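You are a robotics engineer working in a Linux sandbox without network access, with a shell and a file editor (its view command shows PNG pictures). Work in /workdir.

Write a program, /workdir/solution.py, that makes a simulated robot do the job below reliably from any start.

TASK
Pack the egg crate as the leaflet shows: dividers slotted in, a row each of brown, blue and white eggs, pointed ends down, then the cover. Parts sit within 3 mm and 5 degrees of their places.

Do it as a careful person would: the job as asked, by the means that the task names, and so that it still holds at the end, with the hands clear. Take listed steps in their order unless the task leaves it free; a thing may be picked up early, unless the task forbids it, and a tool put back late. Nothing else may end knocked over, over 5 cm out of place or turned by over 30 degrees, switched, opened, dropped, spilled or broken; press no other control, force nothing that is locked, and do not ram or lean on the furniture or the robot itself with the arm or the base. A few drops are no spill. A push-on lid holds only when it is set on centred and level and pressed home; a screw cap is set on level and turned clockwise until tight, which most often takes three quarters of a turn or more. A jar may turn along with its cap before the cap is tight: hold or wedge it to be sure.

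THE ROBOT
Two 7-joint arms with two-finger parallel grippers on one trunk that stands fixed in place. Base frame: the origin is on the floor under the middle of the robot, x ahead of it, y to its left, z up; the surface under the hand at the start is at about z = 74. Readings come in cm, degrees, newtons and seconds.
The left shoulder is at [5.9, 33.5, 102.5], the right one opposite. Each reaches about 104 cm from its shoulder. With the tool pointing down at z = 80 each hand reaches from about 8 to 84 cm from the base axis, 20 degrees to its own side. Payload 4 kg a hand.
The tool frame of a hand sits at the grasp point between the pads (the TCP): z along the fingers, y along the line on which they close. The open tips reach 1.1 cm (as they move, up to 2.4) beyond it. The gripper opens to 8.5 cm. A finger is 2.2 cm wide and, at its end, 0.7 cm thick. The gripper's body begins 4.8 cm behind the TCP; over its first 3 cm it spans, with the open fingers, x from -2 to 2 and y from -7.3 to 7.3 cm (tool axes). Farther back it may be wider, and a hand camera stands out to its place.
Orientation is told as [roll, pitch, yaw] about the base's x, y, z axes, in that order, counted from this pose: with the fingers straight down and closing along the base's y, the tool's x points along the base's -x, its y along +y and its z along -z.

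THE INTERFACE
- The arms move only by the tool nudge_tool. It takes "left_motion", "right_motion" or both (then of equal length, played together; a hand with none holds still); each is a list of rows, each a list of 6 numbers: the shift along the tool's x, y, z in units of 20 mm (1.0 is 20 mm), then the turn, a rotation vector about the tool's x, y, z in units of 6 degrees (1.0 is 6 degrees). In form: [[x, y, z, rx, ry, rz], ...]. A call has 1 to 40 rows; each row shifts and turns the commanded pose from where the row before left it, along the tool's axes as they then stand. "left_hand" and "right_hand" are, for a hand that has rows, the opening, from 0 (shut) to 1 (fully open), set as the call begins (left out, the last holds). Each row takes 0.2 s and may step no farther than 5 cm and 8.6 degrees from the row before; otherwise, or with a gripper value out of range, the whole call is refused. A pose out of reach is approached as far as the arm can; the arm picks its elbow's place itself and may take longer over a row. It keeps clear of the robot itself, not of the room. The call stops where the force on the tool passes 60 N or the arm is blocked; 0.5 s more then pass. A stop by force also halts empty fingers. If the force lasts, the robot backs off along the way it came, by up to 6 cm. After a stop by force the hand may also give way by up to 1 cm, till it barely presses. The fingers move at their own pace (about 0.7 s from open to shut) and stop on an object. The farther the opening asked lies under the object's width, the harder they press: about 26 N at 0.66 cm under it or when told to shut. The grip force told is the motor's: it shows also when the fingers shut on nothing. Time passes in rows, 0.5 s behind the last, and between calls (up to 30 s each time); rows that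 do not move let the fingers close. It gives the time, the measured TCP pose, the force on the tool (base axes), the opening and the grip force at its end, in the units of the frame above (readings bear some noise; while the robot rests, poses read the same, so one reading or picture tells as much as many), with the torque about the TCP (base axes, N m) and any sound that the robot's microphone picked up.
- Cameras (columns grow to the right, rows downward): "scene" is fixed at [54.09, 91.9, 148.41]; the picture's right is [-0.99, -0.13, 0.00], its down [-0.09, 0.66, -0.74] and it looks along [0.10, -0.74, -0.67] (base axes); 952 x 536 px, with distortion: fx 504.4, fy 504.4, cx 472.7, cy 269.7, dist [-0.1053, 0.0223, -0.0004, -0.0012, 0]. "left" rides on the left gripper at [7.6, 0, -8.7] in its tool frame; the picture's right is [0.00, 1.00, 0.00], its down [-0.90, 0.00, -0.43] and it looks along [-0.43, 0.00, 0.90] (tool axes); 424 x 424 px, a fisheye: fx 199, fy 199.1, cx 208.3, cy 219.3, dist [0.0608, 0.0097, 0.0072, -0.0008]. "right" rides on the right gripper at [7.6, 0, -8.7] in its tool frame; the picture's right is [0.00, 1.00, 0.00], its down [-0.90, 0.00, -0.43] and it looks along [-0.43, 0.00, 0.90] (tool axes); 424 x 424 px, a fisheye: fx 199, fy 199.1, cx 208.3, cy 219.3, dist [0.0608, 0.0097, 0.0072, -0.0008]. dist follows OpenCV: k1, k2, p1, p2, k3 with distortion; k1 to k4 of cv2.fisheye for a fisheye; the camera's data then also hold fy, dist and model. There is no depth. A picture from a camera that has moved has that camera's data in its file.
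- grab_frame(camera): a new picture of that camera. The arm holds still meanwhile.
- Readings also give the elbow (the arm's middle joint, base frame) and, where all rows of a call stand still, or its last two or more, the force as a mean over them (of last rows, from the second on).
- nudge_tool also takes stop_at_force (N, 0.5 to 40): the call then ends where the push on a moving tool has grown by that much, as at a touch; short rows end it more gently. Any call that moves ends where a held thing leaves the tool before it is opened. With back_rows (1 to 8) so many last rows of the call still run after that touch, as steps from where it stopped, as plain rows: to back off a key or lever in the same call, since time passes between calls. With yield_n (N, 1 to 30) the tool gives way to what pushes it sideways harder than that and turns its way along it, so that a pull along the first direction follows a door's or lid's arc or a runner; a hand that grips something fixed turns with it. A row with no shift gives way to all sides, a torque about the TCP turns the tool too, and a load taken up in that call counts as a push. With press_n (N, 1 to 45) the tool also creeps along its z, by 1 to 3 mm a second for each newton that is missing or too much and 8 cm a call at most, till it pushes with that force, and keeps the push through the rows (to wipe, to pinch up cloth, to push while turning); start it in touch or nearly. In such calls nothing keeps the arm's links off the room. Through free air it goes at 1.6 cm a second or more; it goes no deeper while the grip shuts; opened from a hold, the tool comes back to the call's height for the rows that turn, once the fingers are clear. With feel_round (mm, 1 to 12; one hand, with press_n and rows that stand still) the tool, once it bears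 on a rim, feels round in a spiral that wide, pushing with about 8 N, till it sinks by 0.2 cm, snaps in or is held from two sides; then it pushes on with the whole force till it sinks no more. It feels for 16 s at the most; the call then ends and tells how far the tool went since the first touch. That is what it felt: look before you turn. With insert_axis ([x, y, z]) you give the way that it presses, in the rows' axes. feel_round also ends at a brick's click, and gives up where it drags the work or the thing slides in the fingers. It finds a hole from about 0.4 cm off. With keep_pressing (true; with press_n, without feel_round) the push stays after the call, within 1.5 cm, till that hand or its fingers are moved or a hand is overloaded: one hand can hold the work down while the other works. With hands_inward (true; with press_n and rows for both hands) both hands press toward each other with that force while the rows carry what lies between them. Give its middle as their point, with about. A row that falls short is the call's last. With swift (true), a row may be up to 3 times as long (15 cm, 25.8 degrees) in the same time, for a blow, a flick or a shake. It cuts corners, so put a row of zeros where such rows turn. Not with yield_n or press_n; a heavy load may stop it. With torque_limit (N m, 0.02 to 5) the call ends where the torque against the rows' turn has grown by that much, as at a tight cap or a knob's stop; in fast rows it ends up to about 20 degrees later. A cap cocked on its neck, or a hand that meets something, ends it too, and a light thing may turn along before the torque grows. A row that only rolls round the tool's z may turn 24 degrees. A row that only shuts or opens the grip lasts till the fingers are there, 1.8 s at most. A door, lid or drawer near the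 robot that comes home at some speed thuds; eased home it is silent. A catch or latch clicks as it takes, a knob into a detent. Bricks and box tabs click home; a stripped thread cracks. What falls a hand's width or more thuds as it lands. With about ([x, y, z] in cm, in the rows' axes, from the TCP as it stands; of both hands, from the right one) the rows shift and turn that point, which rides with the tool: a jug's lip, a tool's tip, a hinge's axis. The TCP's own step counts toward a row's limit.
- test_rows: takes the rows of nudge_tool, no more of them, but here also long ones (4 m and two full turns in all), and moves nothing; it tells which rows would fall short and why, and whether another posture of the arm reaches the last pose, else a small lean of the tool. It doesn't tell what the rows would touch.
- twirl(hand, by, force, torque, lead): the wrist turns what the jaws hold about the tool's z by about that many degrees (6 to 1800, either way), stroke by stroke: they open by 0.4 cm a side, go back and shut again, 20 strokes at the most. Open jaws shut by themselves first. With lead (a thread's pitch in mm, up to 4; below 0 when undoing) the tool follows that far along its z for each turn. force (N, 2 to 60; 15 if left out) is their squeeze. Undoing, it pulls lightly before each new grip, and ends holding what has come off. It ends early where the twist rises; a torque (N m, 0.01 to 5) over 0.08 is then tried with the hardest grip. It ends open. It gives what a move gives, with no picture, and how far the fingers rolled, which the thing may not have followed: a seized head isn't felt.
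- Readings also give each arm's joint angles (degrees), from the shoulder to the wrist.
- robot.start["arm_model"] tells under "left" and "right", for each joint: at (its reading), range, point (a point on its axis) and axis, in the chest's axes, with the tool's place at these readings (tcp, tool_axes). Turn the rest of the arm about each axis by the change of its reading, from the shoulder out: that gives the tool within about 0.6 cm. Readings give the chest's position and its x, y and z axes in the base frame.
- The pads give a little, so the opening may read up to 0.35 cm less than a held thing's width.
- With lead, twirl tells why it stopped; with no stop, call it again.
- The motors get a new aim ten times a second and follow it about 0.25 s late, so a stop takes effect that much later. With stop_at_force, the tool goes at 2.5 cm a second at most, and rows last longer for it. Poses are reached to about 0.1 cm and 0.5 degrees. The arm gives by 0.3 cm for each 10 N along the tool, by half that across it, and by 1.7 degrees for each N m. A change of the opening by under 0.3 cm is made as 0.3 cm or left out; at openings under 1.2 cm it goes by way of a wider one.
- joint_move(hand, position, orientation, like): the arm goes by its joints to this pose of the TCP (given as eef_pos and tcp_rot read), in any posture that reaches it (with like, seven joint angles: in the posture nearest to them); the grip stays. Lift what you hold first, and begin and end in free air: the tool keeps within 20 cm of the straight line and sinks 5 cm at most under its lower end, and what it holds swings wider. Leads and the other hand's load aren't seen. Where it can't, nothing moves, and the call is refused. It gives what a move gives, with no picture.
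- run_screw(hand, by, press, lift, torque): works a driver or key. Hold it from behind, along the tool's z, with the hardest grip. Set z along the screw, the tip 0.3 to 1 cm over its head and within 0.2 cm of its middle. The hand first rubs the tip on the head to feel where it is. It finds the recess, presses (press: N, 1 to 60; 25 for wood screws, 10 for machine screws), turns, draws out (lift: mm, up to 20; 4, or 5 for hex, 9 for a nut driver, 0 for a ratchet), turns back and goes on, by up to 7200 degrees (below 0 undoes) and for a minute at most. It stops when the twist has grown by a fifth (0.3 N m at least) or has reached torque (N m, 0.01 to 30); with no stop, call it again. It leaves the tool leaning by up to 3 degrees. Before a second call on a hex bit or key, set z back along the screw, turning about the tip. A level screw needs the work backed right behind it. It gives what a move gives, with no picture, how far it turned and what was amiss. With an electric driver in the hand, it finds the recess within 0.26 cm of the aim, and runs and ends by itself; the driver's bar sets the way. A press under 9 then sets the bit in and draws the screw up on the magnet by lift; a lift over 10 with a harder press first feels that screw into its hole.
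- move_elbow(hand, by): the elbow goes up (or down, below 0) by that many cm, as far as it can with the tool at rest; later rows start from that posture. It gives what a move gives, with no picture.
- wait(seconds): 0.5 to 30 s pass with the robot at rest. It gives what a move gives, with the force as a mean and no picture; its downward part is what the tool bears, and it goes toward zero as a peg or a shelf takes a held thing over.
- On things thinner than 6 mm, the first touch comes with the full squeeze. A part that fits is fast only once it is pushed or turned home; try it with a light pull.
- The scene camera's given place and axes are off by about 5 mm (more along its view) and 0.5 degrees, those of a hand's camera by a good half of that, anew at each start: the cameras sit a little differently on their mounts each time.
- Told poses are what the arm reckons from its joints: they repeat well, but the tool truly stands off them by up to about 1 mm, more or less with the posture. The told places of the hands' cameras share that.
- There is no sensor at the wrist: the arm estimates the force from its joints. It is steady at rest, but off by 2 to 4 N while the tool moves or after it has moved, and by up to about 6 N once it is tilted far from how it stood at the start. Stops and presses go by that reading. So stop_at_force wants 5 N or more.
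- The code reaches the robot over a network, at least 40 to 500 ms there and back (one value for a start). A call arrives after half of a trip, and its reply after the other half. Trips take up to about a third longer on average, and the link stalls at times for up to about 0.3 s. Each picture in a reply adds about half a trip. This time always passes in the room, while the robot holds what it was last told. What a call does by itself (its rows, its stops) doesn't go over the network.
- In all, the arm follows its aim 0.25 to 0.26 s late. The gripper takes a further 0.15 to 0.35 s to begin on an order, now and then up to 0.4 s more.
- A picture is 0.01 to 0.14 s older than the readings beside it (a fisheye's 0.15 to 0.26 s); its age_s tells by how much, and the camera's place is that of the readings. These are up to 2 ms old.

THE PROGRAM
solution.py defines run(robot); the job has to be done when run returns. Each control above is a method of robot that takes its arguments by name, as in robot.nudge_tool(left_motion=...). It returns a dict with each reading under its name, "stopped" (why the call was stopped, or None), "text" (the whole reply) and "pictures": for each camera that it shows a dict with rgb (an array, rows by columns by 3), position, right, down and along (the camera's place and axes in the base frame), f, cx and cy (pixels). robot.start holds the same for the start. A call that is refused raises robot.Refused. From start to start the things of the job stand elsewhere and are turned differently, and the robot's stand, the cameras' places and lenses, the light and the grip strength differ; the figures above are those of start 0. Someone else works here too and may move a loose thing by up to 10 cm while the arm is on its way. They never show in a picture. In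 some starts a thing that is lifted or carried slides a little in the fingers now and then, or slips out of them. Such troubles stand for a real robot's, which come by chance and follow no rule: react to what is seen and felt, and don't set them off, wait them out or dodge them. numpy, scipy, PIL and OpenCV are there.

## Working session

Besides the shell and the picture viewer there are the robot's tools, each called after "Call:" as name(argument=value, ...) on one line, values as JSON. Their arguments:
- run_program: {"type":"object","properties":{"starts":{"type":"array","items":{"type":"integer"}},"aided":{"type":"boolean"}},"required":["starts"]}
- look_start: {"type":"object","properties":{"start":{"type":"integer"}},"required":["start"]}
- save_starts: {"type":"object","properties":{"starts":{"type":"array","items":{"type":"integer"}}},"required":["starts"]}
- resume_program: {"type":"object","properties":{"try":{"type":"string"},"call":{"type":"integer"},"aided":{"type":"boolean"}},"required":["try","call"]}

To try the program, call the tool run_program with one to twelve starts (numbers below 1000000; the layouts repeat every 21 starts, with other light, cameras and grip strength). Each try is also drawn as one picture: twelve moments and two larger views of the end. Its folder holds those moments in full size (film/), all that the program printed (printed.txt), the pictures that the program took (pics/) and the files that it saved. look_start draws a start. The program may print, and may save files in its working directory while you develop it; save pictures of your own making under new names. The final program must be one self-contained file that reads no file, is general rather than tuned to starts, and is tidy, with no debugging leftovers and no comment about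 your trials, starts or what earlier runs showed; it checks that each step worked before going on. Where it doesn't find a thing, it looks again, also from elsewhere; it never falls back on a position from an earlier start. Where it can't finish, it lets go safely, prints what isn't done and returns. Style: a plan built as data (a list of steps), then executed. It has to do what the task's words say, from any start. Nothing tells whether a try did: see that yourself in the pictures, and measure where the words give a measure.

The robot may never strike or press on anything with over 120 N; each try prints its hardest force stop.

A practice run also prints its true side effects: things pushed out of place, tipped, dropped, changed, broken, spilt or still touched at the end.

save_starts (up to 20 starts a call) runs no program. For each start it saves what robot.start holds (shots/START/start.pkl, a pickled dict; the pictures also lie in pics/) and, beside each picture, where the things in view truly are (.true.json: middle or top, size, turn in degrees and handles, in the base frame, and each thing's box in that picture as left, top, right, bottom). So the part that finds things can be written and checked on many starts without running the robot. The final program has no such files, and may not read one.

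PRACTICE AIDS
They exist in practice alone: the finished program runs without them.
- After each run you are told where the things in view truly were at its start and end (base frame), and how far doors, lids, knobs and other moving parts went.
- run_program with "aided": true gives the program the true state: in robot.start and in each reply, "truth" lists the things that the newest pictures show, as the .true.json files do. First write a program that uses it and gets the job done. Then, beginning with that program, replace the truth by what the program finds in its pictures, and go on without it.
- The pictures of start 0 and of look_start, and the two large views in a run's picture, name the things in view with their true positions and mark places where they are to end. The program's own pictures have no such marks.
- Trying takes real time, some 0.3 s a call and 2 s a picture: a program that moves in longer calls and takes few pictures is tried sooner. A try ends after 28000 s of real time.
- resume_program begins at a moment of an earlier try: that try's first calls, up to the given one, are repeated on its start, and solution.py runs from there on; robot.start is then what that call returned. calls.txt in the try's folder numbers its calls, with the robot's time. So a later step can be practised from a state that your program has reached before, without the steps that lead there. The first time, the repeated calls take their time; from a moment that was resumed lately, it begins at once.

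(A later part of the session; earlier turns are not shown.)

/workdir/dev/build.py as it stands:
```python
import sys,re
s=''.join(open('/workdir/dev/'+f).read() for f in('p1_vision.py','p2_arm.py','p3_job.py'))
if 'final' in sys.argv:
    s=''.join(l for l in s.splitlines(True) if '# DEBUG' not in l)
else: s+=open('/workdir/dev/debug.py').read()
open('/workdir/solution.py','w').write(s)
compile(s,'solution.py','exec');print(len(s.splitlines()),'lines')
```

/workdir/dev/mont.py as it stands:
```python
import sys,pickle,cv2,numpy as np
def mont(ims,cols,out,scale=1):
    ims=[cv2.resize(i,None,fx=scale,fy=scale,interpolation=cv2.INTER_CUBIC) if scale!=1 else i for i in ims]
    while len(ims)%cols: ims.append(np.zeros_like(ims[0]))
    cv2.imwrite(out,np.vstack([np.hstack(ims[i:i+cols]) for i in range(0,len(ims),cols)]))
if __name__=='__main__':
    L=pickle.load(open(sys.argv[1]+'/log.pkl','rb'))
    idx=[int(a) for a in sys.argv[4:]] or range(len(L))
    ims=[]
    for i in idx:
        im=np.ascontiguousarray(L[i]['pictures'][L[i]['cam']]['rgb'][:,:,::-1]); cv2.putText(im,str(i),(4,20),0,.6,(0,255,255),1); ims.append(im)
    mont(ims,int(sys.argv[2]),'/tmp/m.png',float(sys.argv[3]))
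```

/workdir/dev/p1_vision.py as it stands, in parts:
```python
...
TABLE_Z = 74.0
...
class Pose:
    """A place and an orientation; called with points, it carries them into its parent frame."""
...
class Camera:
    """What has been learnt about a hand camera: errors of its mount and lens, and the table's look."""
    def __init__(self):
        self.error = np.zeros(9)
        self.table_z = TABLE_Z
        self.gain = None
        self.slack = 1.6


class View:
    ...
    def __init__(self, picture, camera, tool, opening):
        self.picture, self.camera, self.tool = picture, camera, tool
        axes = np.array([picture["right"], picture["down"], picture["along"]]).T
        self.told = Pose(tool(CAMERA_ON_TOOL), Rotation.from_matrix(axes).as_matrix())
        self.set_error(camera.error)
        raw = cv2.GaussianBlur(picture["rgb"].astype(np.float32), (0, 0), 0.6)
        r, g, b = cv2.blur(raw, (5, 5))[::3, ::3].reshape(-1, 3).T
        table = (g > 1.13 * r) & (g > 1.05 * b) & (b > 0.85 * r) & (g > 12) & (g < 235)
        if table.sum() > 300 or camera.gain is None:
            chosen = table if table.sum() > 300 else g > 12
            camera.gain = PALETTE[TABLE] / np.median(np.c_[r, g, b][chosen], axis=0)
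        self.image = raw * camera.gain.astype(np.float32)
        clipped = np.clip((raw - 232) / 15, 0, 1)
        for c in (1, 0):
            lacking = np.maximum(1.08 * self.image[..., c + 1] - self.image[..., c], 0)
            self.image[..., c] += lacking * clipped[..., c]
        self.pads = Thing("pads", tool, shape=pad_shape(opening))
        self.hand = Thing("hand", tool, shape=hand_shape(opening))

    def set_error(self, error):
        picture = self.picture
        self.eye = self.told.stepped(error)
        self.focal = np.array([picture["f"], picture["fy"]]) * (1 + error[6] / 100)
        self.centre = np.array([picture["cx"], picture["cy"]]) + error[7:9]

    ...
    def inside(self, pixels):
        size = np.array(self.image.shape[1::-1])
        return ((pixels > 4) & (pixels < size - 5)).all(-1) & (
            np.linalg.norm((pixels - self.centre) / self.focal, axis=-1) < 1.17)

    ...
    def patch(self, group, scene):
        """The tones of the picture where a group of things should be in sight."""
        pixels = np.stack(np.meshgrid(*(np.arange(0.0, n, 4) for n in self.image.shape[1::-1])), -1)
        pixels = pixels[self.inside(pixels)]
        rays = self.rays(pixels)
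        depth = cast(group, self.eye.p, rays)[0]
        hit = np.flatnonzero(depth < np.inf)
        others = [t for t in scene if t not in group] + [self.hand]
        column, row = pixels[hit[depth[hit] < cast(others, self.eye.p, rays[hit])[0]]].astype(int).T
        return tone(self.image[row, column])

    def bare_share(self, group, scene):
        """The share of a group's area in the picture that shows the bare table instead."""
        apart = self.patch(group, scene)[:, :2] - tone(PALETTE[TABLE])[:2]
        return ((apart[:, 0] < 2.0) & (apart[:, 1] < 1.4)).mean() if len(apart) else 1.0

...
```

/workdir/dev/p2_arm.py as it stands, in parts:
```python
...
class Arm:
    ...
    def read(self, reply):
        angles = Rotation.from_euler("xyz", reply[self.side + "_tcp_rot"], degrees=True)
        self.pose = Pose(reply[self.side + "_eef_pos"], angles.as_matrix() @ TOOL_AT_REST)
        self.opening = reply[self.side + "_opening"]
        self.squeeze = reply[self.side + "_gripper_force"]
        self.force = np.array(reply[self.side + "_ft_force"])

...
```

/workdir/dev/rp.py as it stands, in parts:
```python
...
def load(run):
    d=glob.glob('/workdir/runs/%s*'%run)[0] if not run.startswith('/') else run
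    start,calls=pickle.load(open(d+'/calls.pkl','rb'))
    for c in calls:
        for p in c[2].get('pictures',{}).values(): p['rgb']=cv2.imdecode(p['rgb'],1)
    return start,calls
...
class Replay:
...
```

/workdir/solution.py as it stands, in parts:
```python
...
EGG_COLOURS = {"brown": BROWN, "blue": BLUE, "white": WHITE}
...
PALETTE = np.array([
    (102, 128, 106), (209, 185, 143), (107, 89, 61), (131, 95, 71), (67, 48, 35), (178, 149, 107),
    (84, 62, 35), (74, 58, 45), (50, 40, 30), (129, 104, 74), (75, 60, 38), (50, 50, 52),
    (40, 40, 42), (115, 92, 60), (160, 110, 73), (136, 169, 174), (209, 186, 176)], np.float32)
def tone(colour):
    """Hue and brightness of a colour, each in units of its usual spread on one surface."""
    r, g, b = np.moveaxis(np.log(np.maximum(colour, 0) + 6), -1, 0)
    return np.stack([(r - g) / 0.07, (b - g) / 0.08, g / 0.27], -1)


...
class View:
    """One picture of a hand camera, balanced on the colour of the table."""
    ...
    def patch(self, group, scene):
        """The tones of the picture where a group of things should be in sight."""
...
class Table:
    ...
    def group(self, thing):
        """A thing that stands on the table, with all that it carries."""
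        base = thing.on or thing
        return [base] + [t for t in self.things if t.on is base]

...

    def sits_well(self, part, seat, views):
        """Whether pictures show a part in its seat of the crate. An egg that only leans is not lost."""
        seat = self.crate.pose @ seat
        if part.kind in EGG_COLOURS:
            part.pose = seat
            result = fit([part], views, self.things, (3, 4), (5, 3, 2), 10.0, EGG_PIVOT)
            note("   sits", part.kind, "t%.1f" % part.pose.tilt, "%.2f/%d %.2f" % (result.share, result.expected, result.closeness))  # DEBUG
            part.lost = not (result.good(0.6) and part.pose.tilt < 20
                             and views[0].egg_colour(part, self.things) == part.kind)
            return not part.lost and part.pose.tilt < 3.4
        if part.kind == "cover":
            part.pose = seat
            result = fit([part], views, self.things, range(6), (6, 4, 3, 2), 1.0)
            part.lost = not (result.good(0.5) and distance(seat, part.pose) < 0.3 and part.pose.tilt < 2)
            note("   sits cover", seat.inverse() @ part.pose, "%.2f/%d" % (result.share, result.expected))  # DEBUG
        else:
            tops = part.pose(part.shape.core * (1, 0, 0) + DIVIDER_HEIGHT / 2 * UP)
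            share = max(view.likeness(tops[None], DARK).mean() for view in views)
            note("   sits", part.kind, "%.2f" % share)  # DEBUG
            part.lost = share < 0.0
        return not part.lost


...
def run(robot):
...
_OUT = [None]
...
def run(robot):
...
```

```bash
cd /workdir; cat > dev/sum.py <<'EOF'
"""sum.py PREFIX: prints, stops, and true tilts / seat errors at the last time each part was seen"""
import sys,glob,re,pickle,numpy as np
for d in sorted(glob.glob('/workdir/runs/%s_*'%sys.argv[1]),key=lambda s:int(s.split('start')[-1].split('_')[0]) if 'start' in s else 0):
    try: L=open(d+'/notes.txt').read().split('\n')
    except Exception: print(d,'no notes');continue
    print('==',d.split('/')[-1],'inspections',sum('INSPECT' in l for l in L))
    last=None;n=0
    for l in L:
        if l.startswith(('PRINT','Traceback')) or '!!' in l or 'Error' in l:
            if l==last: continue
            print('  ',l.strip()[:150]);last=l
    f=lambda pat:np.array([float(x) for l in L for x in re.findall(pat,l)])
    for name,pat in(('div',r'sits (?:long|short) (-?[\d.]+)'),('egg1',r'sits \w+ t([\d.]+) [\d.]+/\d\d '),('egg4',r'sits \w+ t([\d.]+) [\d.]+/\d\d\d '),('tray',r'^   tilt ([\d.]+)')):
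        v=f(pat)
        if len(v): print('   %s n%d %.2f..%.2f'%(name,len(v),v.min(),v.max()),end='')
    print('  ',[l.strip()[11:] for l in L if 'sits cover' in l])
EOF
python3 dev/sum.py 015
```

```text
== 015_start2 inspections 0
   !! call 165 t=353.5 stopped: stopped in row 5 (right hand): the held thing left the tool; the commanded pose is now the measured one
   PRINT brown egg 3: it is not in the hand
   !! call 191 t=408.9 stopped: stopped in row 7 (left hand): the force on the tool changed by as much as was asked; the commanded pose now lies on the r
   !! call 197 t=422.5 stopped: stopped in row 7 (left hand): the force on the tool changed by as much as was asked; the commanded pose now lies on the r
   !! call 205 t=438.5 stopped: stopped in row 7 (left hand): the force on the tool changed by as much as was asked; the commanded pose now lies on the r
   PRINT brown egg 3: it does not go into its seat
   !! call 216 t=462.6 stopped: stopped in row 11 (left hand): the force on the tool changed by as much as was asked; the commanded pose now lies on the 
   PRINT The crate is packed.
   div n15 0.60..0.99   egg1 n12 0.20..4.20   egg4 n15 0.10..2.90   tray n12 0.00..2.10   ['<-0.03 -0.00 -0.10 y0.0 t0.3> 0.77/380', '<-0.01 0.02 -0.05 y0.1 t0.7> 0.80/1749']
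== 015_start4 inspections 0
   PRINT The crate is packed.
   div n10 0.64..0.96   egg1 n12 0.40..1.50   egg4 n12 0.30..1.50   tray n12 0.10..1.00   ['<-0.02 0.02 -0.04 y-0.2 t0.4> 0.86/335', '<-0.05 0.06 -0.00 y-0.3 t0.1> 0.72/1838']
== 015_start5 inspections 0
   PRINT The crate is packed.
   div n10 0.62..0.99   egg1 n12 0.40..1.70   egg4 n12 0.30..2.00   tray n12 0.20..1.80   ['<0.01 0.08 -0.05 y-0.0 t0.7> 0.81/280', '<0.01 0.09 0.07 y-0.0 t0.3> 0.73/1850']
== 015_start7 inspections 0
   !! call 87 t=155.8 stopped: stopped in row 12 (left hand): the force on the tool changed by as much as was asked; the commanded pose now lies on the r
   PRINT white egg 2: it is not as expected
   PRINT white egg 3: it is not as expected
   PRINT white egg 3: it could not be lined up with its seat
   !! call 580 t=1031.1 stopped: stopped in row 12 (right hand): the force on the tool changed by as much as was asked; the commanded pose now lies on th
   PRINT white egg 3: it could not be lined up with its seat
   PRINT Stopped: gave up on the white egg 3
   PRINT Not done: white egg 3, white egg 4, cover
   div n25 0.60..1.00   egg1 n10 0.30..1.20   egg4 n23 0.20..1.80   tray n11 0.10..1.50   []
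== 015_start11 inspections 0
   PRINT brown egg 4: it does not sit well
   PRINT The crate is packed.
   div n20 0.54..0.99   egg1 n13 0.40..4.50   egg4 n20 0.20..4.60   tray n12 0.10..1.40   ['<0.01 -0.04 -0.17 y0.1 t0.3> 0.72/290', '<0.03 0.09 -0.02 y0.5 t0.3> 0.55/1782']
== 015_start12 inspections 0
   PRINT The crate is packed.
   div n10 0.69..0.97   egg1 n12 0.20..1.60   egg4 n12 0.40..1.70   tray n12 0.20..1.00   ['<0.01 0.02 0.03 y-0.1 t0.5> 0.83/296', '<0.09 0.08 -0.01 y0.0 t0.4> 0.76/1836']
```

```bash
cd /workdir; grep -n "STEP white egg 2" runs/015_start7/notes.txt | head -1; awk '/STEP white egg 2/{f=1} f' runs/015_start7/notes.txt | grep -v "agree\|hold\|entry\|sits\|picture" | cut -c1-210 | head -70
```

```text
358:STEP white egg 2
STEP white egg 2
   option 3.18 right turn 105 grip 0.0 <-0.50 0.00 1.49 y0.0 t145.0> (5.5, np.True_) <68.31 -15.55 79.26 y11.9 t145.0>
   tilt 1.5
   measure white <68.98 -15.37 77.76 y11.9 t0.0> 1.00/64 False
PRINT white egg 2: it is not as expected
STEP white egg 2
   recognise white evidence 0.69 <69.04 -15.55 78.64 y58.2 t84.5> score 0.60 <68.95 -15.41 77.83 y-2.8 t1.9> [0.6  0.53 0.6  0.6  0.59 0.59 0.6  0.38 0.33 0.35 0.45 0.55]
STEP white egg 2
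   option 2.99 right turn 30 grip 0.0 <-0.50 0.00 1.49 y0.0 t145.0> (5.5, np.True_) <68.46 -15.63 79.31 y28.0 t143.4>
   measure white <68.99 -15.40 77.83 y27.2 t1.9> 1.00/64 True
   in hand [ 0.07 -0.02 -0.21] [-0.  0.  0.] [0.97 0.96 0.95]
   in hand [ 0.01  0.02 -0.2 ] [ 0.  0. -0.] [0.97 0.94 0.95]
   down [ 0.09 -0.03  0.04] [-0.7 -0.4  1.7]
STEP white egg 1
STEP white egg 1
   option 3.08 left turn 60 grip 0.0 <-0.50 0.00 1.49 y0.0 t145.0> (5.5, np.True_) <62.46 -8.28 79.25 y-33.0 t145.0>
   tilt 0.9
   measure white <62.77 -8.73 77.76 y-33.1 t0.0> 1.00/64 True
   in hand [ 0.06 -0.01 -0.19] [0. 0. 0.] [0.97 0.96 0.97]
   down [ 0.01 -0.04  0.02] [-4.4 -2.4  3.8]
STEP white egg 3
   option 3.14 right turn 105 grip 0.0 <-0.50 0.00 1.49 y0.0 t145.0> (5.5, np.True_) <74.36 -22.30 79.26 y11.9 t145.0>
   tilt 0.5
   measure white <75.04 -22.10 77.76 y11.1 t0.0> 1.00/64 False
PRINT white egg 3: it is not as expected
STEP white egg 3
   recognise white evidence 0.55 <75.08 -22.44 78.67 y64.8 t71.9> score 0.75 <75.03 -22.10 77.80 y68.1 t1.9> [0.75 0.71 0.75 0.75 0.75 0.32 0.75 0.4  0.37 0.37 0.38 0.44]
STEP white egg 3
   option 2.86 right turn 300 grip 0.0 <-0.50 0.00 1.49 y0.0 t145.0> (5.5, np.True_) <74.50 -22.19 79.27 y7.8 t143.2>
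   measure white <75.05 -22.10 77.80 y8.1 t1.9> 1.00/64 True
   in hand [ 0.06  0.01 -0.15] [-0. -0.  0.] [0.95 0.93 0.94]
   in hand [ 0.01  0.   -0.16] [0. 0. 0.] [0.95 0.96 0.95]
   in hand [-0.   -0.01 -0.16] [-0.  0.  0.] [0.95 0.91 0.92]
   in hand [-0.02  0.01 -0.2 ] [0. 0. 0.] [0.92 0.9  0.92]
   in hand [-0.   -0.01 -0.16] [-0.  0. -0.] [0.97 0.96 0.95]
PRINT white egg 3: it could not be lined up with its seat
STEP white egg 3
   rest 10.4 <9.60 -6.40 3.80 y-0.0 t0.0>
   in hand [-0.01  0.02 -0.15] [-0. -0.  0.] [0.97 0.96 0.89]
   back down [0.01 0.07 0.04] [ 1.6 -0.6  4.8]
STEP white egg 3
   recognise white evidence 0.69 <62.09 -27.75 78.42 y-15.6 t52.4> score 0.76 <61.94 -27.82 77.78 y71.2 t1.4> [0.75 0.66 0.34 0.76 0.76 0.76 0.76 0.4  0.4  0.4  0.4  0.64]
STEP white egg 3
   option 2.95 right turn 300 grip 0.0 <-0.50 0.00 1.49 y0.0 t145.0> (5.5, np.True_) <61.47 -27.89 79.28 y12.0 t145.9>
   measure white <61.95 -27.83 77.78 y11.2 t1.4> 1.00/64 True
   in hand [ 0.03 -0.01 -0.14] [ 0. -0. -0.] [0.97 0.96 0.94]
   in hand [-0.04  0.01 -0.1 ] [0. 0. 0.] [0.94 0.93 0.73]
   in hand [ 0.   -0.01 -0.09] [ 0. -0.  0.] [0.95 0.9  0.92]
   in hand [-0.02  0.   -0.09] [-0.  0. -0.] [0.94 0.96 0.94]
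   in hand [-0.    0.01 -0.09] [ 0. -0.  0.] [0.97 0.99 0.97]
PRINT white egg 3: it could not be lined up with its seat
STEP white egg 3
   rest 10.4 <3.20 -6.40 3.80 y-0.0 t0.0>
   in hand [-0.01  0.02 -0.05] [0. 0. 0.] [0.86 0.81 0.75]
   back down [-0.08 -0.03  0.03] [-2.4 -0.5  6.1]
STEP white egg 3
   recognise white evidence 0.72 <61.90 -21.62 78.41 y56.7 t41.1> score 0.71 <62.12 -21.50 77.76 y-71.9 t8.1> [0.7  0.67 0.7  0.27 0.65 0.7  0.71 0.41 0.44 0.66 0.46 0.67]
STEP white egg 3
   option 2.97 right turn 75 grip 0.0 <-0.50 0.00 1.49 y0.0 t145.0> (5.5, np.True_) <61.42 -21.56 79.17 y2.7 t136.9>
   measure white <62.10 -21.47 77.76 y3.2 t8.1> 1.00/64 True
   in hand [-0.09  0.   -0.13] [-0. -0. -0.] [0.95 0.93 0.66]
   in hand [ 0.02 -0.   -0.11] [ 0.  0. -0.] [0.97 0.96 0.89]
   in hand [-0.02  0.01 -0.11] [-0. -0. -0.] [0.95 0.93 0.92]
   in hand [ 0.01 -0.01 -0.15] [-0.  0.  0.] [0.97 0.99 0.97]
   in hand [-0.    0.   -0.11] [ 0.  0. -0.] [0.97 0.96 0.94]
PRINT white egg 3: it could not be lined up with its seat
STEP white egg 3
   rest 10.4 <3.20 -6.40 3.80 y-0.0 t0.0>
   in hand [-0.02 -0.   -0.03] [ 0. -0. -0.] [0.95 0.93 0.64]
   back down [ 0.03  0.07 -0.04] [ 0.6 -1.1  4.3]
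```

View /workdir/runs/015_start7/film.png

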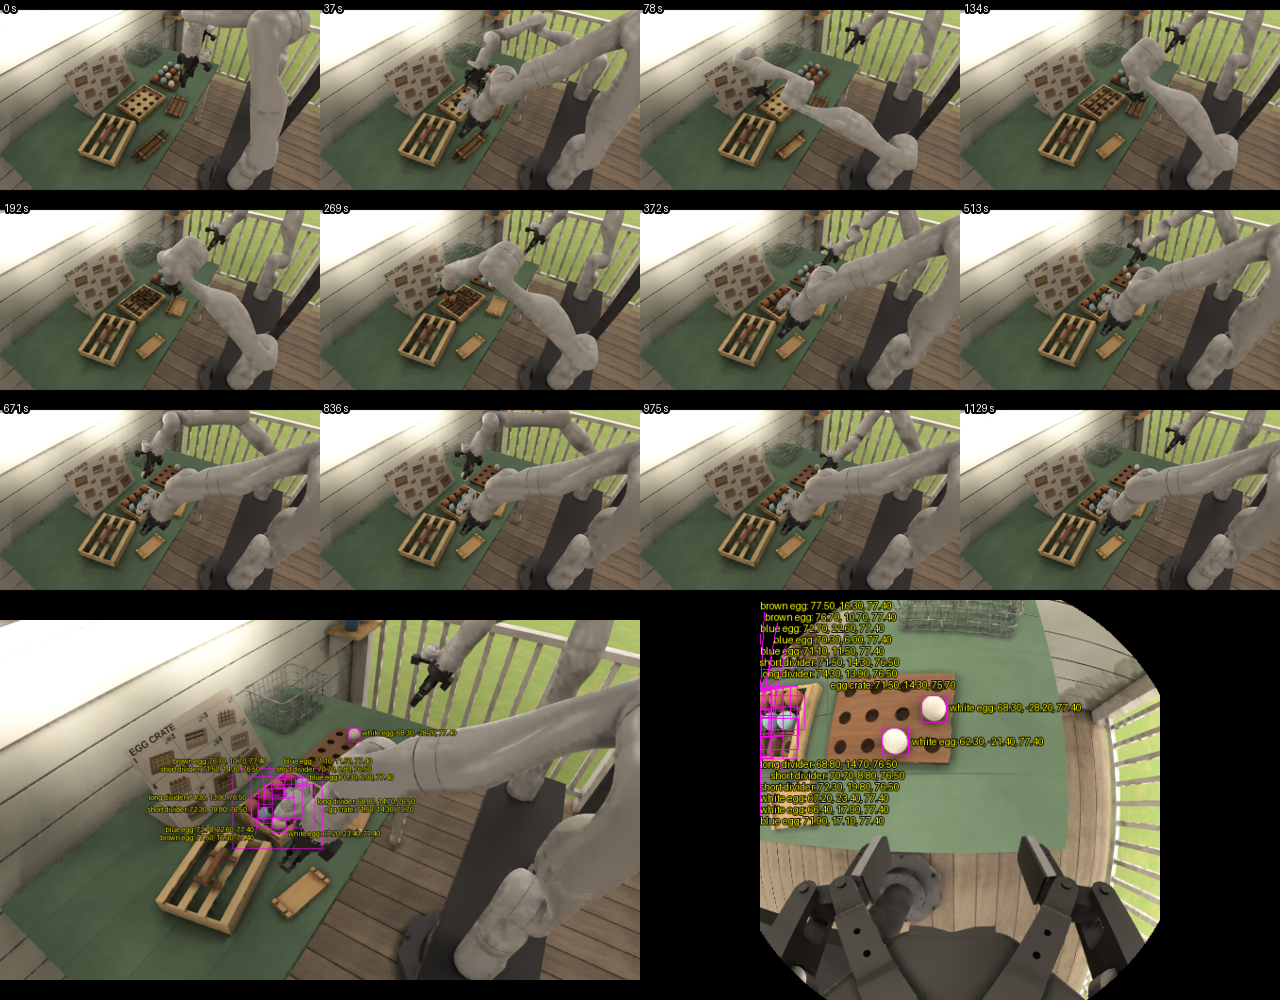

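```bash
cd /workdir; awk '/STEP white egg 3/{f++} f>=3' runs/015_start7/notes.txt | cut -c1-210 | head -36; cat dev/rp.py
```

```text
STEP white egg 3
   option 2.86 right turn 300 grip 0.0 <-0.50 0.00 1.49 y0.0 t145.0> (5.5, np.True_) <74.50 -22.19 79.27 y7.8 t143.2>
  [picture 92 right call 368]
   measure white <75.05 -22.10 77.80 y8.1 t1.9> 1.00/64 True
   hold 4.12 15.4 [-0.4 -0.1  1. ]
   hold 4.12 15.4 [-0.3 -0.7 -0.6]
   hold 4.12 15.2 [ 0.3  0.4 -0.2]
  [picture 93 right call 376]
   in hand [ 0.06  0.01 -0.15] [-0. -0.  0.] [0.95 0.93 0.94]
   agree crate <71.49 14.35 73.96 y-98.4 t0.0> 0.78/1246 bare 0.21
   agree crate <71.02 14.32 73.96 y-101.2 t0.0> 0.28/1234 bare 0.22
   agree crate <83.45 10.83 73.96 y-90.6 t0.0> 0.13/1377 bare 0.34
   agree crate <83.26 9.85 73.96 y-102.7 t0.0> 0.09/1352 bare 0.35
   agree crate <69.83 9.02 73.96 y-104.2 t0.0> 0.22/967 bare 0.27
  [picture 94 right call 378]
   agree crate <71.49 14.35 73.96 y-98.4 t0.0> 0.77/1139 bare 0.14
   agree crate <76.51 -2.30 73.96 y-69.9 t0.0> 0.12/809 bare 0.57
   agree crate <75.07 -1.80 73.96 y-51.0 t0.0> 0.11/742 bare 0.55
   agree crate <76.04 -3.86 73.96 y-51.7 t0.0> 0.12/728 bare 0.58
   agree crate <77.68 -3.37 73.96 y-81.2 t0.0> 0.11/956 bare 0.65
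   hold 4.12 14.8 [-0.8 -1.1  0.8]
  [picture 95 right call 380]
   in hand [ 0.01  0.   -0.16] [0. 0. 0.] [0.95 0.96 0.95]
   agree crate <71.52 14.36 73.96 y-98.4 t0.0> 0.78/1240 bare 0.21
   agree crate <71.52 14.36 73.96 y-98.4 t0.0> 0.77/1239 bare 0.21
   agree crate <83.19 9.94 73.96 y-96.9 t0.0> 0.11/1370 bare 0.35
   agree crate <69.73 9.16 73.96 y-104.5 t0.0> 0.20/971 bare 0.27
   agree crate <72.33 19.89 73.96 y-98.3 t0.0> 0.53/1277 bare 0.28
  [picture 96 right call 382]
   agree crate <71.44 14.31 73.96 y-98.4 t0.0> 0.77/1106 bare 0.13
   agree crate <75.43 -2.80 73.96 y-53.6 t0.0> 0.14/745 bare 0.55
   agree crate <78.60 -2.46 73.96 y-61.2 t0.0> 0.10/993 bare 0.61
   agree crate <80.23 -2.64 73.96 y-69.1 t0.0> 0.09/1067 bare 0.68
   agree crate <76.08 -2.57 73.96 y-72.5 t0.0> 0.12/764 bare 0.56
   hold 4.12 15.1 [0.8 0.1 0.6]
  [picture 97 right call 384]
"""replay helpers"""
import sys,pickle,glob,numpy as np,cv2
sys.path.insert(0,'/workdir');sys.path.insert(0,'/workdir/dev')
from mont import mont
def load(run):
    d=glob.glob('/workdir/runs/%s*'%run)[0] if not run.startswith('/') else run
    start,calls=pickle.load(open(d+'/calls.pkl','rb'))
    for c in calls:
        for p in c[2].get('pictures',{}).values(): p['rgb']=cv2.imdecode(p['rgb'],1)
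    return start,calls
def pics(calls): return [c[2]['pictures'][c[1]['camera']] for c in calls if c[0]=='grab_frame']
class End(BaseException): pass
class Replay:
    is_replay=True
    class Refused(Exception): pass
    def __init__(s,run): s.start,s.calls=load(run);s.i=0
    def __getattr__(s,name):
        def f(**k):
            if s.i>=len(s.calls) or s.calls[s.i][0]!=name: raise End(s.i)
            s.i+=1;return s.calls[s.i-1][2]
        return f
if __name__=='__main__':
    P=pics(load(sys.argv[1])[1]);ims=[]
    for i in [int(a) for a in sys.argv[4:]] or range(len(P)):
        im=np.ascontiguousarray(P[i]['rgb'][:,:,::-1]);cv2.putText(im,str(i),(4,20),0,.6,(0,255,255),1);ims.append(im)
    mont(ims,int(sys.argv[2]),'/tmp/m.png',float(sys.argv[3]))
```

```bash
cd /workdir; python3 dev/rp.py 015_start7 3 1 92 93 94; cat dev/mont.py
```

```text
import sys,pickle,cv2,numpy as np
def mont(ims,cols,out,scale=1):
    ims=[cv2.resize(i,None,fx=scale,fy=scale,interpolation=cv2.INTER_CUBIC) if scale!=1 else i for i in ims]
    while len(ims)%cols: ims.append(np.zeros_like(ims[0]))
    cv2.imwrite(out,np.vstack([np.hstack(ims[i:i+cols]) for i in range(0,len(ims),cols)]))
if __name__=='__main__':
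    L=pickle.load(open(sys.argv[1]+'/log.pkl','rb'))
    idx=[int(a) for a in sys.argv[4:]] or range(len(L))
    ims=[]
    for i in idx:
        im=np.ascontiguousarray(L[i]['pictures'][L[i]['cam']]['rgb'][:,:,::-1]); cv2.putText(im,str(i),(4,20),0,.6,(0,255,255),1); ims.append(im)
    mont(ims,int(sys.argv[2]),'/tmp/m.png',float(sys.argv[3]))
```

View /tmp/m.png

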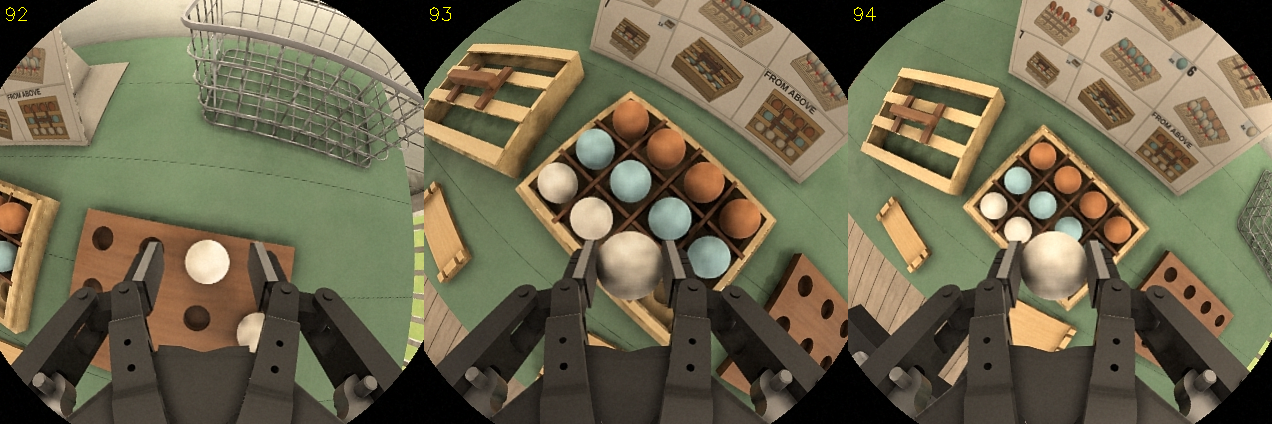

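```bash
cd /workdir; cat > dev/u2.py <<'EOF'
"""replay runs; log egg colour tones and bare shares by kind"""
import sys,io;sys.path.insert(0,'/workdir/dev')
from rp import *
import solution as S
rec=[];bare=[]
ec=S.View.egg_colour
def egg_colour(v,egg,scene):
    t=v.patch([egg],scene);r=ec(v,egg,scene)
    if len(t)>=6 and sys._getframe(1).f_code.co_name in('measure','sits_well'): rec.append((egg.kind,r,np.median(t,0)-S.tone(S.PALETTE[S.EGG_COLOURS[egg.kind]]),sys._getframe(1).f_code.co_name))
    return r
S.View.egg_colour=egg_colour
bs=S.View.bare_share
def bare_share(v,group,scene):
    r=bs(v,group,scene)
    if r>.1 and group[0].kind=='crate' and len(group)>14 and len(bare)<2:
        bare.append({k:round(float(bs(v,[t for t in group if t.kind==k],scene)),2) for k in set(t.kind for t in group)})
    return r
S.View.bare_share=bare_share
S._OUT[0]=io.StringIO();sys.stdout,so=io.StringIO(),sys.stdout
try: S.run(Replay(sys.argv[1]))
except End: pass
sys.stdout=so
print(sys.argv[1],bare[:1])
for k in S.EGG_COLOURS:
    d=np.array([r[2] for r in rec if r[0]==k]);print('  ',k,len(d),'wrong',[r[1] for r in rec if r[0]==k and r[1]!=k],d.min(0).round(1),d.max(0).round(1))
EOF
python3 -c "
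import sys;sys.path.insert(0,'.');import solution as S
for k in('BROWN','BLUE','WHITE','TRAY','TABLE','PALE','HOLE','DARK'):print(k,S.tone(S.PALETTE[getattr(S,k)]))"
export OMP_NUM_THREADS=1; for a in "7 2" "4 5" "11 12"; do for s in $a; do python3 dev/u2.py 015_start$s > /tmp/u$s.txt 2>&1 & done; wait; done; cat /tmp/u{7,2,4,5,11,12}.txt
```

```text
BROWN [ 5.12 -4.8  17.61]
BLUE [-2.99  0.35 19.13]
WHITE [ 1.62 -0.67 19.47]
TRAY [ 3.19 -2.84 15.4 ]
TABLE [-3.08 -2.24 18.14]
PALE [ 1.69 -3.1  19.45]
HOLE [ 3.01 -4.94 16.98]
DARK [ 4.36 -3.39 17.09]
015_start7 [{'white': 0.0, 'crate': 0.02, 'short': 0.0, 'long': 0.04, 'blue': 1.0, 'brown': 0.0}]
   brown 23 wrong [None] [-0.3 -2.4 -0.5] [0.1 0.5 0.6]
   blue 15 wrong [None, None] [-0.1 -2.5 -0.2] [0.1 0.2 0.5]
   white 6 wrong [None, None, None] [-1.6 -2.6 -0.6] [-0.5  0.1  0.6]
015_start2 []
   brown 15 wrong [] [-0.7  0.  -0.2] [0.2 1.  0.5]
   blue 12 wrong [] [-0.7 -1.2 -0.2] [0.2 0.3 0.8]
   white 12 wrong [] [-1.3 -0.3  0.1] [-0.5  0.2  0.7]
015_start4 []
   brown 12 wrong [] [-0.2 -0.4 -1.3] [1.1 1.  0.7]
   blue 12 wrong [] [-0.2 -0.3 -1. ] [0.9 0.5 1. ]
   white 12 wrong [] [-1.3 -0.3 -0. ] [-0.5  0.3  1.1]
015_start5 []
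   brown 12 wrong [] [ 0.   0.1 -1. ] [0.2 0.6 0.3]
   blue 12 wrong [] [-0.3 -0.2 -0.9] [0.2 0.2 0.6]
   white 12 wrong [] [-1.4 -0.3 -0.2] [-0.5  0.1  0.8]
015_start11 []
   brown 21 wrong [] [-0.9 -0.1 -0.5] [-0.   1.   0.4]
   blue 12 wrong [] [-0.7 -0.6 -0.3] [0.2 0.5 0.6]
   white 12 wrong [] [-1.5 -0.3 -0.1] [-0.5  0.3  0.7]
015_start12 []
   brown 12 wrong [] [-0.3  0.  -1.6] [0.1 0.9 0.3]
   blue 12 wrong [] [-0.4 -0.3 -1. ] [0.2 0.5 0.4]
   white 12 wrong [] [-1.4 -0.3 -0.5] [-0.5  0.4  0.8]
```

```bash
cd /workdir; cat > dev/u3.py <<'EOF'
import sys;sys.path.insert(0,'/workdir/dev')
from rp import *
st,calls=load('015_start7')
G=[c for c in calls if c[0]=='grab_frame']
for i,c in enumerate(G[:100]):
    if c[1]['camera']!='right': continue
    raw=c[2]['pictures']['right']['rgb'].astype(np.float32)
    r,g,b=cv2.blur(raw,(5,5))[::3,::3].reshape(-1,3).T
    t=(g>1.13*r)&(g>1.05*b)&(b>.85*r)&(g>12)&(g<235);u=(g>1.13*r)&(g>1.05*b)&(g>12)&(g<235)
    print(i,t.sum(),np.median(np.c_[r,g,b][t],0).round(),u.sum(),np.median(np.c_[r,g,b][u],0).round())
EOF
python3 dev/u3.py; ls runs | wc -l; ls shots | wc -l
```

```text
1 819 [127. 146. 109.] 4650 [124. 143. 105.]
2 265 [116. 133. 100.] 2792 [114. 131.  96.]
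3 47 [118. 137. 118.] 2628 [110. 126.  92.]
4 191 [131. 150. 134.] 2798 [118. 135.  99.]
5 1 [127. 146. 108.] 1792 [125. 142. 104.]
6 7 [108. 122.  92.] 1707 [112. 128.  93.]
40 618 [134. 154. 133.] 4794 [129. 148. 109.]
41 54 [120. 137. 103.] 2763 [119. 137. 100.]
42 76 [116. 134. 100.] 2830 [113. 130.  95.]
47 558 [131. 150. 136.] 5365 [118. 135.  99.]
48 48 [115. 135.  98.] 3555 [116. 133.  97.]
49 69 [121. 142. 103.] 3493 [121. 139. 101.]
50 706 [121. 138. 105.] 5325 [117. 134.  98.]
51 390 [133. 153. 139.] 3008 [120. 137. 101.]
52 177 [164. 186. 169.] 2759 [122. 140. 102.]
57 551 [124. 141. 115.] 5150 [119. 136. 100.]
58 469 [137. 156. 143.] 3719 [119. 137. 100.]
59 305 [169. 192. 179.] 3412 [127. 146. 107.]
70 288 [130. 149. 111.] 4773 [132. 151. 111.]
71 554 [136. 156. 116.] 5046 [134. 153. 112.]
72 449 [127. 146. 109.] 4500 [123. 141. 103.]
73 790 [124. 142. 106.] 5252 [119. 136. 100.]
74 308 [114. 132.  97.] 5593 [114. 130.  95.]
75 274 [116. 132. 101.] 4451 [117. 135.  98.]
76 305 [162. 185. 170.] 2320 [120. 137. 100.]
77 93 [160. 182. 168.] 3077 [116. 133.  97.]
78 309 [151. 172. 160.] 2374 [119. 135.  99.]
79 323 [156. 178. 164.] 2407 [116. 132.  96.]
87 179 [123. 142. 105.] 5237 [124. 143. 104.]
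88 224 [116. 134.  99.] 5312 [120. 137. 101.]
89 291 [139. 158. 119.] 4733 [139. 159. 117.]
90 603 [133. 152. 113.] 5277 [127. 145. 106.]
91 375 [127. 146. 108.] 4986 [130. 148. 109.]
92 138 [119. 138. 102.] 5262 [120. 138. 101.]
93 388 [147. 167. 155.] 2783 [111. 127.  93.]
94 117 [141. 160. 144.] 3061 [122. 140. 102.]
95 395 [163. 185. 173.] 2553 [125. 143. 105.]
96 103 [159. 182. 169.] 3073 [114. 131.  95.]
97 389 [157. 179. 166.] 2702 [116. 132.  97.]
98 102 [164. 186. 172.] 3096 [115. 131.  96.]
99 375 [156. 178. 165.] 2611 [117. 133.  98.]
56
40
```

```bash
cd /workdir; python3 - <<'EOF'
def sub(f,a,b,n=1):
    s=open(f).read();assert s.count(a)==n,(a,s.count(a));open(f,'w').write(s.replace(a,b))
p1='dev/p1_vision.py'
sub(p1,'''        r, g, b = cv2.blur(raw, (5, 5))[::3, ::3].reshape(-1, 3).T
        table = (g > 1.13 * r) & (g > 1.05 * b) & (b > 0.85 * r) & (g > 12) & (g < 235)
        if table.sum() > 300 or camera.gain is None:
            chosen = table if table.sum() > 300 else g > 12
            camera.gain = PALETTE[TABLE] / np.median(np.c_[r, g, b][chosen], axis=0)
        self.image = raw * camera.gain.astype(np.float32)
''','''        self.image = raw
        self.balance()
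        self.image = raw * camera.gain.astype(np.float32)
''')
sub(p1,'''    def set_error(self, error):
''','''    def balance(self):
        """Set the camera's gain by the table: the commonest greenish hue in the working area."""
        pixels = self.lattice(3)
        rays = self.rays(pixels)
        x, y, _ = (self.eye.p + rays * (TABLE_Z - self.eye.p[2]) / np.minimum(rays[:, 2:], -1e-3)).T
        column, row = pixels[(abs(x - 66) < 24) & (abs(y - 10) < 55)].astype(int).T
        colours = cv2.blur(self.image, (5, 5))[row, column]
        colours = colours[(colours[:, 1] > np.maximum(0.97 * colours.max(1), 12)) & (colours[:, 1] < 240)]
        hues = tone(colours)[:, :2]
        if self.camera.hue is None and len(hues):
            some = hues[::len(hues) // 300 + 1]
            self.camera.hue = max(some, key=lambda hue: (abs(some - hue) < 0.5).all(1).sum())
        table = colours[(abs(hues - self.camera.hue) < 1.0).all(1)] if len(hues) else colours
        if len(table) > 100:
            self.camera.gain = PALETTE[TABLE] / np.median(table, axis=0)

    def lattice(self, spacing):
        pixels = np.stack(np.meshgrid(*(np.arange(0.0, n, spacing) for n in self.image.shape[1::-1])), -1)
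        return pixels[self.inside(pixels)]

    def set_error(self, error):
''')
sub(p1,'''        pixels = np.stack(np.meshgrid(*(np.arange(0.0, n, 4) for n in self.image.shape[1::-1])), -1)
        pixels = pixels[self.inside(pixels)]
''','''        pixels = self.lattice(4)
''')
sub(p1,'''        self.gain = None
''','''        self.hue, self.gain = None, np.ones(3)
''')
sub(p1,'''        apart = self.patch(group, scene)[:, :2] - tone(PALETTE[TABLE])[:2]
''','''        wooden = [thing for thing in group if thing.kind not in EGG_COLOURS]
        apart = self.patch(wooden, scene + group)[:, :2] - tone(PALETTE[TABLE])[:2]
''')
EOF
python3 dev/build.py
cat > dev/u3.py <<'EOF'
import sys;sys.path.insert(0,'/workdir/dev')
from rp import *
import solution as S
from scipy.spatial.transform import Rotation as Ro
for d in sorted(glob.glob('/workdir/runs/01[0235]*')):
    try: st,calls=load(d)
    except Exception: continue
    out=[]
    for h in('left','right'):
        cam=S.Camera();last=st;G=[]
        for c in calls:
            if c[0]=='grab_frame' and c[1]['camera']==h:
                tool=S.Pose(last[h+'_eef_pos'],Ro.from_euler('xyz',last[h+'_tcp_rot'],degrees=True).as_matrix()@S.TOOL_AT_REST)
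                S.View(c[2]['pictures'][h],cam,tool,4);G.append(S.PALETTE[0]/cam.gain)
            elif c[0]!='grab_frame': last=c[2]
        if G: G=np.array(G);q=G[:,[0,2]]/G[:,1:2];out.append('%s r/g %.2f-%.2f b/g %.2f-%.2f g %3d-%3d'%(h,q[:,0].min(),q[:,0].max(),q[:,1].min(),q[:,1].max(),G[:,1].min(),G[:,1].max()))
    print(d.split('/')[-1].ljust(12),*out)
EOF
python3 dev/u3.py
```

```text
1776 lines
010_start1   left r/g 0.84-0.86 b/g 0.76-0.77 g 105-132 right r/g 0.84-0.88 b/g 0.78-0.79 g 132-144
012_start11  left r/g 0.85-0.89 b/g 0.74-0.79 g 122-173 right r/g 0.84-0.87 b/g 0.74-0.76 g 131-158
012_start16  left r/g 0.83-0.85 b/g 0.79-0.82 g 131-181 right r/g 0.82-0.83 b/g 0.81-0.82 g 127-143
012_start2   left r/g 0.84-0.86 b/g 0.78-0.80 g 132-161 right r/g 0.84-0.86 b/g 0.77-0.80 g 136-161
012_start4   left r/g 0.86-0.91 b/g 0.74-0.78 g 124-170 right r/g 0.93-0.97 b/g 0.73-0.77 g 113-132
012_start5   left r/g 0.83-0.86 b/g 0.81-0.84 g 119-156 right r/g 0.80-0.83 b/g 0.82-0.85 g 137-159
012_start6   left r/g 0.88-0.89 b/g 0.73-0.76 g 115-147 right r/g 0.86-0.87 b/g 0.73-0.75 g 125-144
013_start11  left r/g 0.84-0.89 b/g 0.74-0.79 g 117-165 right r/g 0.84-0.87 b/g 0.74-0.77 g 131-159
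013_start16  left r/g 0.82-0.86 b/g 0.78-0.82 g 123-172 right r/g 0.80-0.83 b/g 0.80-0.83 g 109-143
013_start2   left r/g 0.81-0.86 b/g 0.78-0.83 g 131-180 right r/g 0.83-0.85 b/g 0.77-0.81 g 136-167
013_start4   left r/g 0.85-0.91 b/g 0.75-0.78 g 111-178 right r/g 0.91-0.97 b/g 0.72-0.77 g 109-146
013_start5   left r/g 0.83-0.86 b/g 0.81-0.84 g 114-161 right r/g 0.80-0.83 b/g 0.82-0.84 g 133-159
013_start6   left r/g 0.88-0.90 b/g 0.73-0.76 g 111-159 right r/g 0.85-0.87 b/g 0.73-0.75 g 116-151
013_start7   left r/g 0.83-0.84 b/g 0.76-0.77 g 117-137 right r/g 0.87-0.90 b/g 0.73-0.74 g 109-132
013_start8   left r/g 0.82-0.84 b/g 0.78-0.82 g 136-185 right r/g 0.84-0.86 b/g 0.75-0.79 g 125-173
015_start11  left r/g 0.83-0.89 b/g 0.74-0.79 g 116-173 right r/g 0.81-0.87 b/g 0.72-0.79 g 126-158
015_start12  left r/g 0.83-0.89 b/g 0.75-0.78 g 117-178 right r/g 0.85-0.88 b/g 0.75-0.78 g 136-171
015_start2   left r/g 0.81-0.86 b/g 0.78-0.83 g 131-183 right r/g 0.82-0.85 b/g 0.77-0.82 g 136-176
015_start4   left r/g 0.85-0.91 b/g 0.74-0.78 g 109-180 right r/g 0.91-0.98 b/g 0.72-0.77 g 109-138
015_start5   left r/g 0.82-0.86 b/g 0.81-0.84 g 100-161 right r/g 0.80-0.83 b/g 0.82-0.85 g 133-164
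015_start7   left r/g 0.83-0.85 b/g 0.76-0.78 g 110-156 right r/g 0.87-0.90 b/g 0.73-0.74 g 108-155
```

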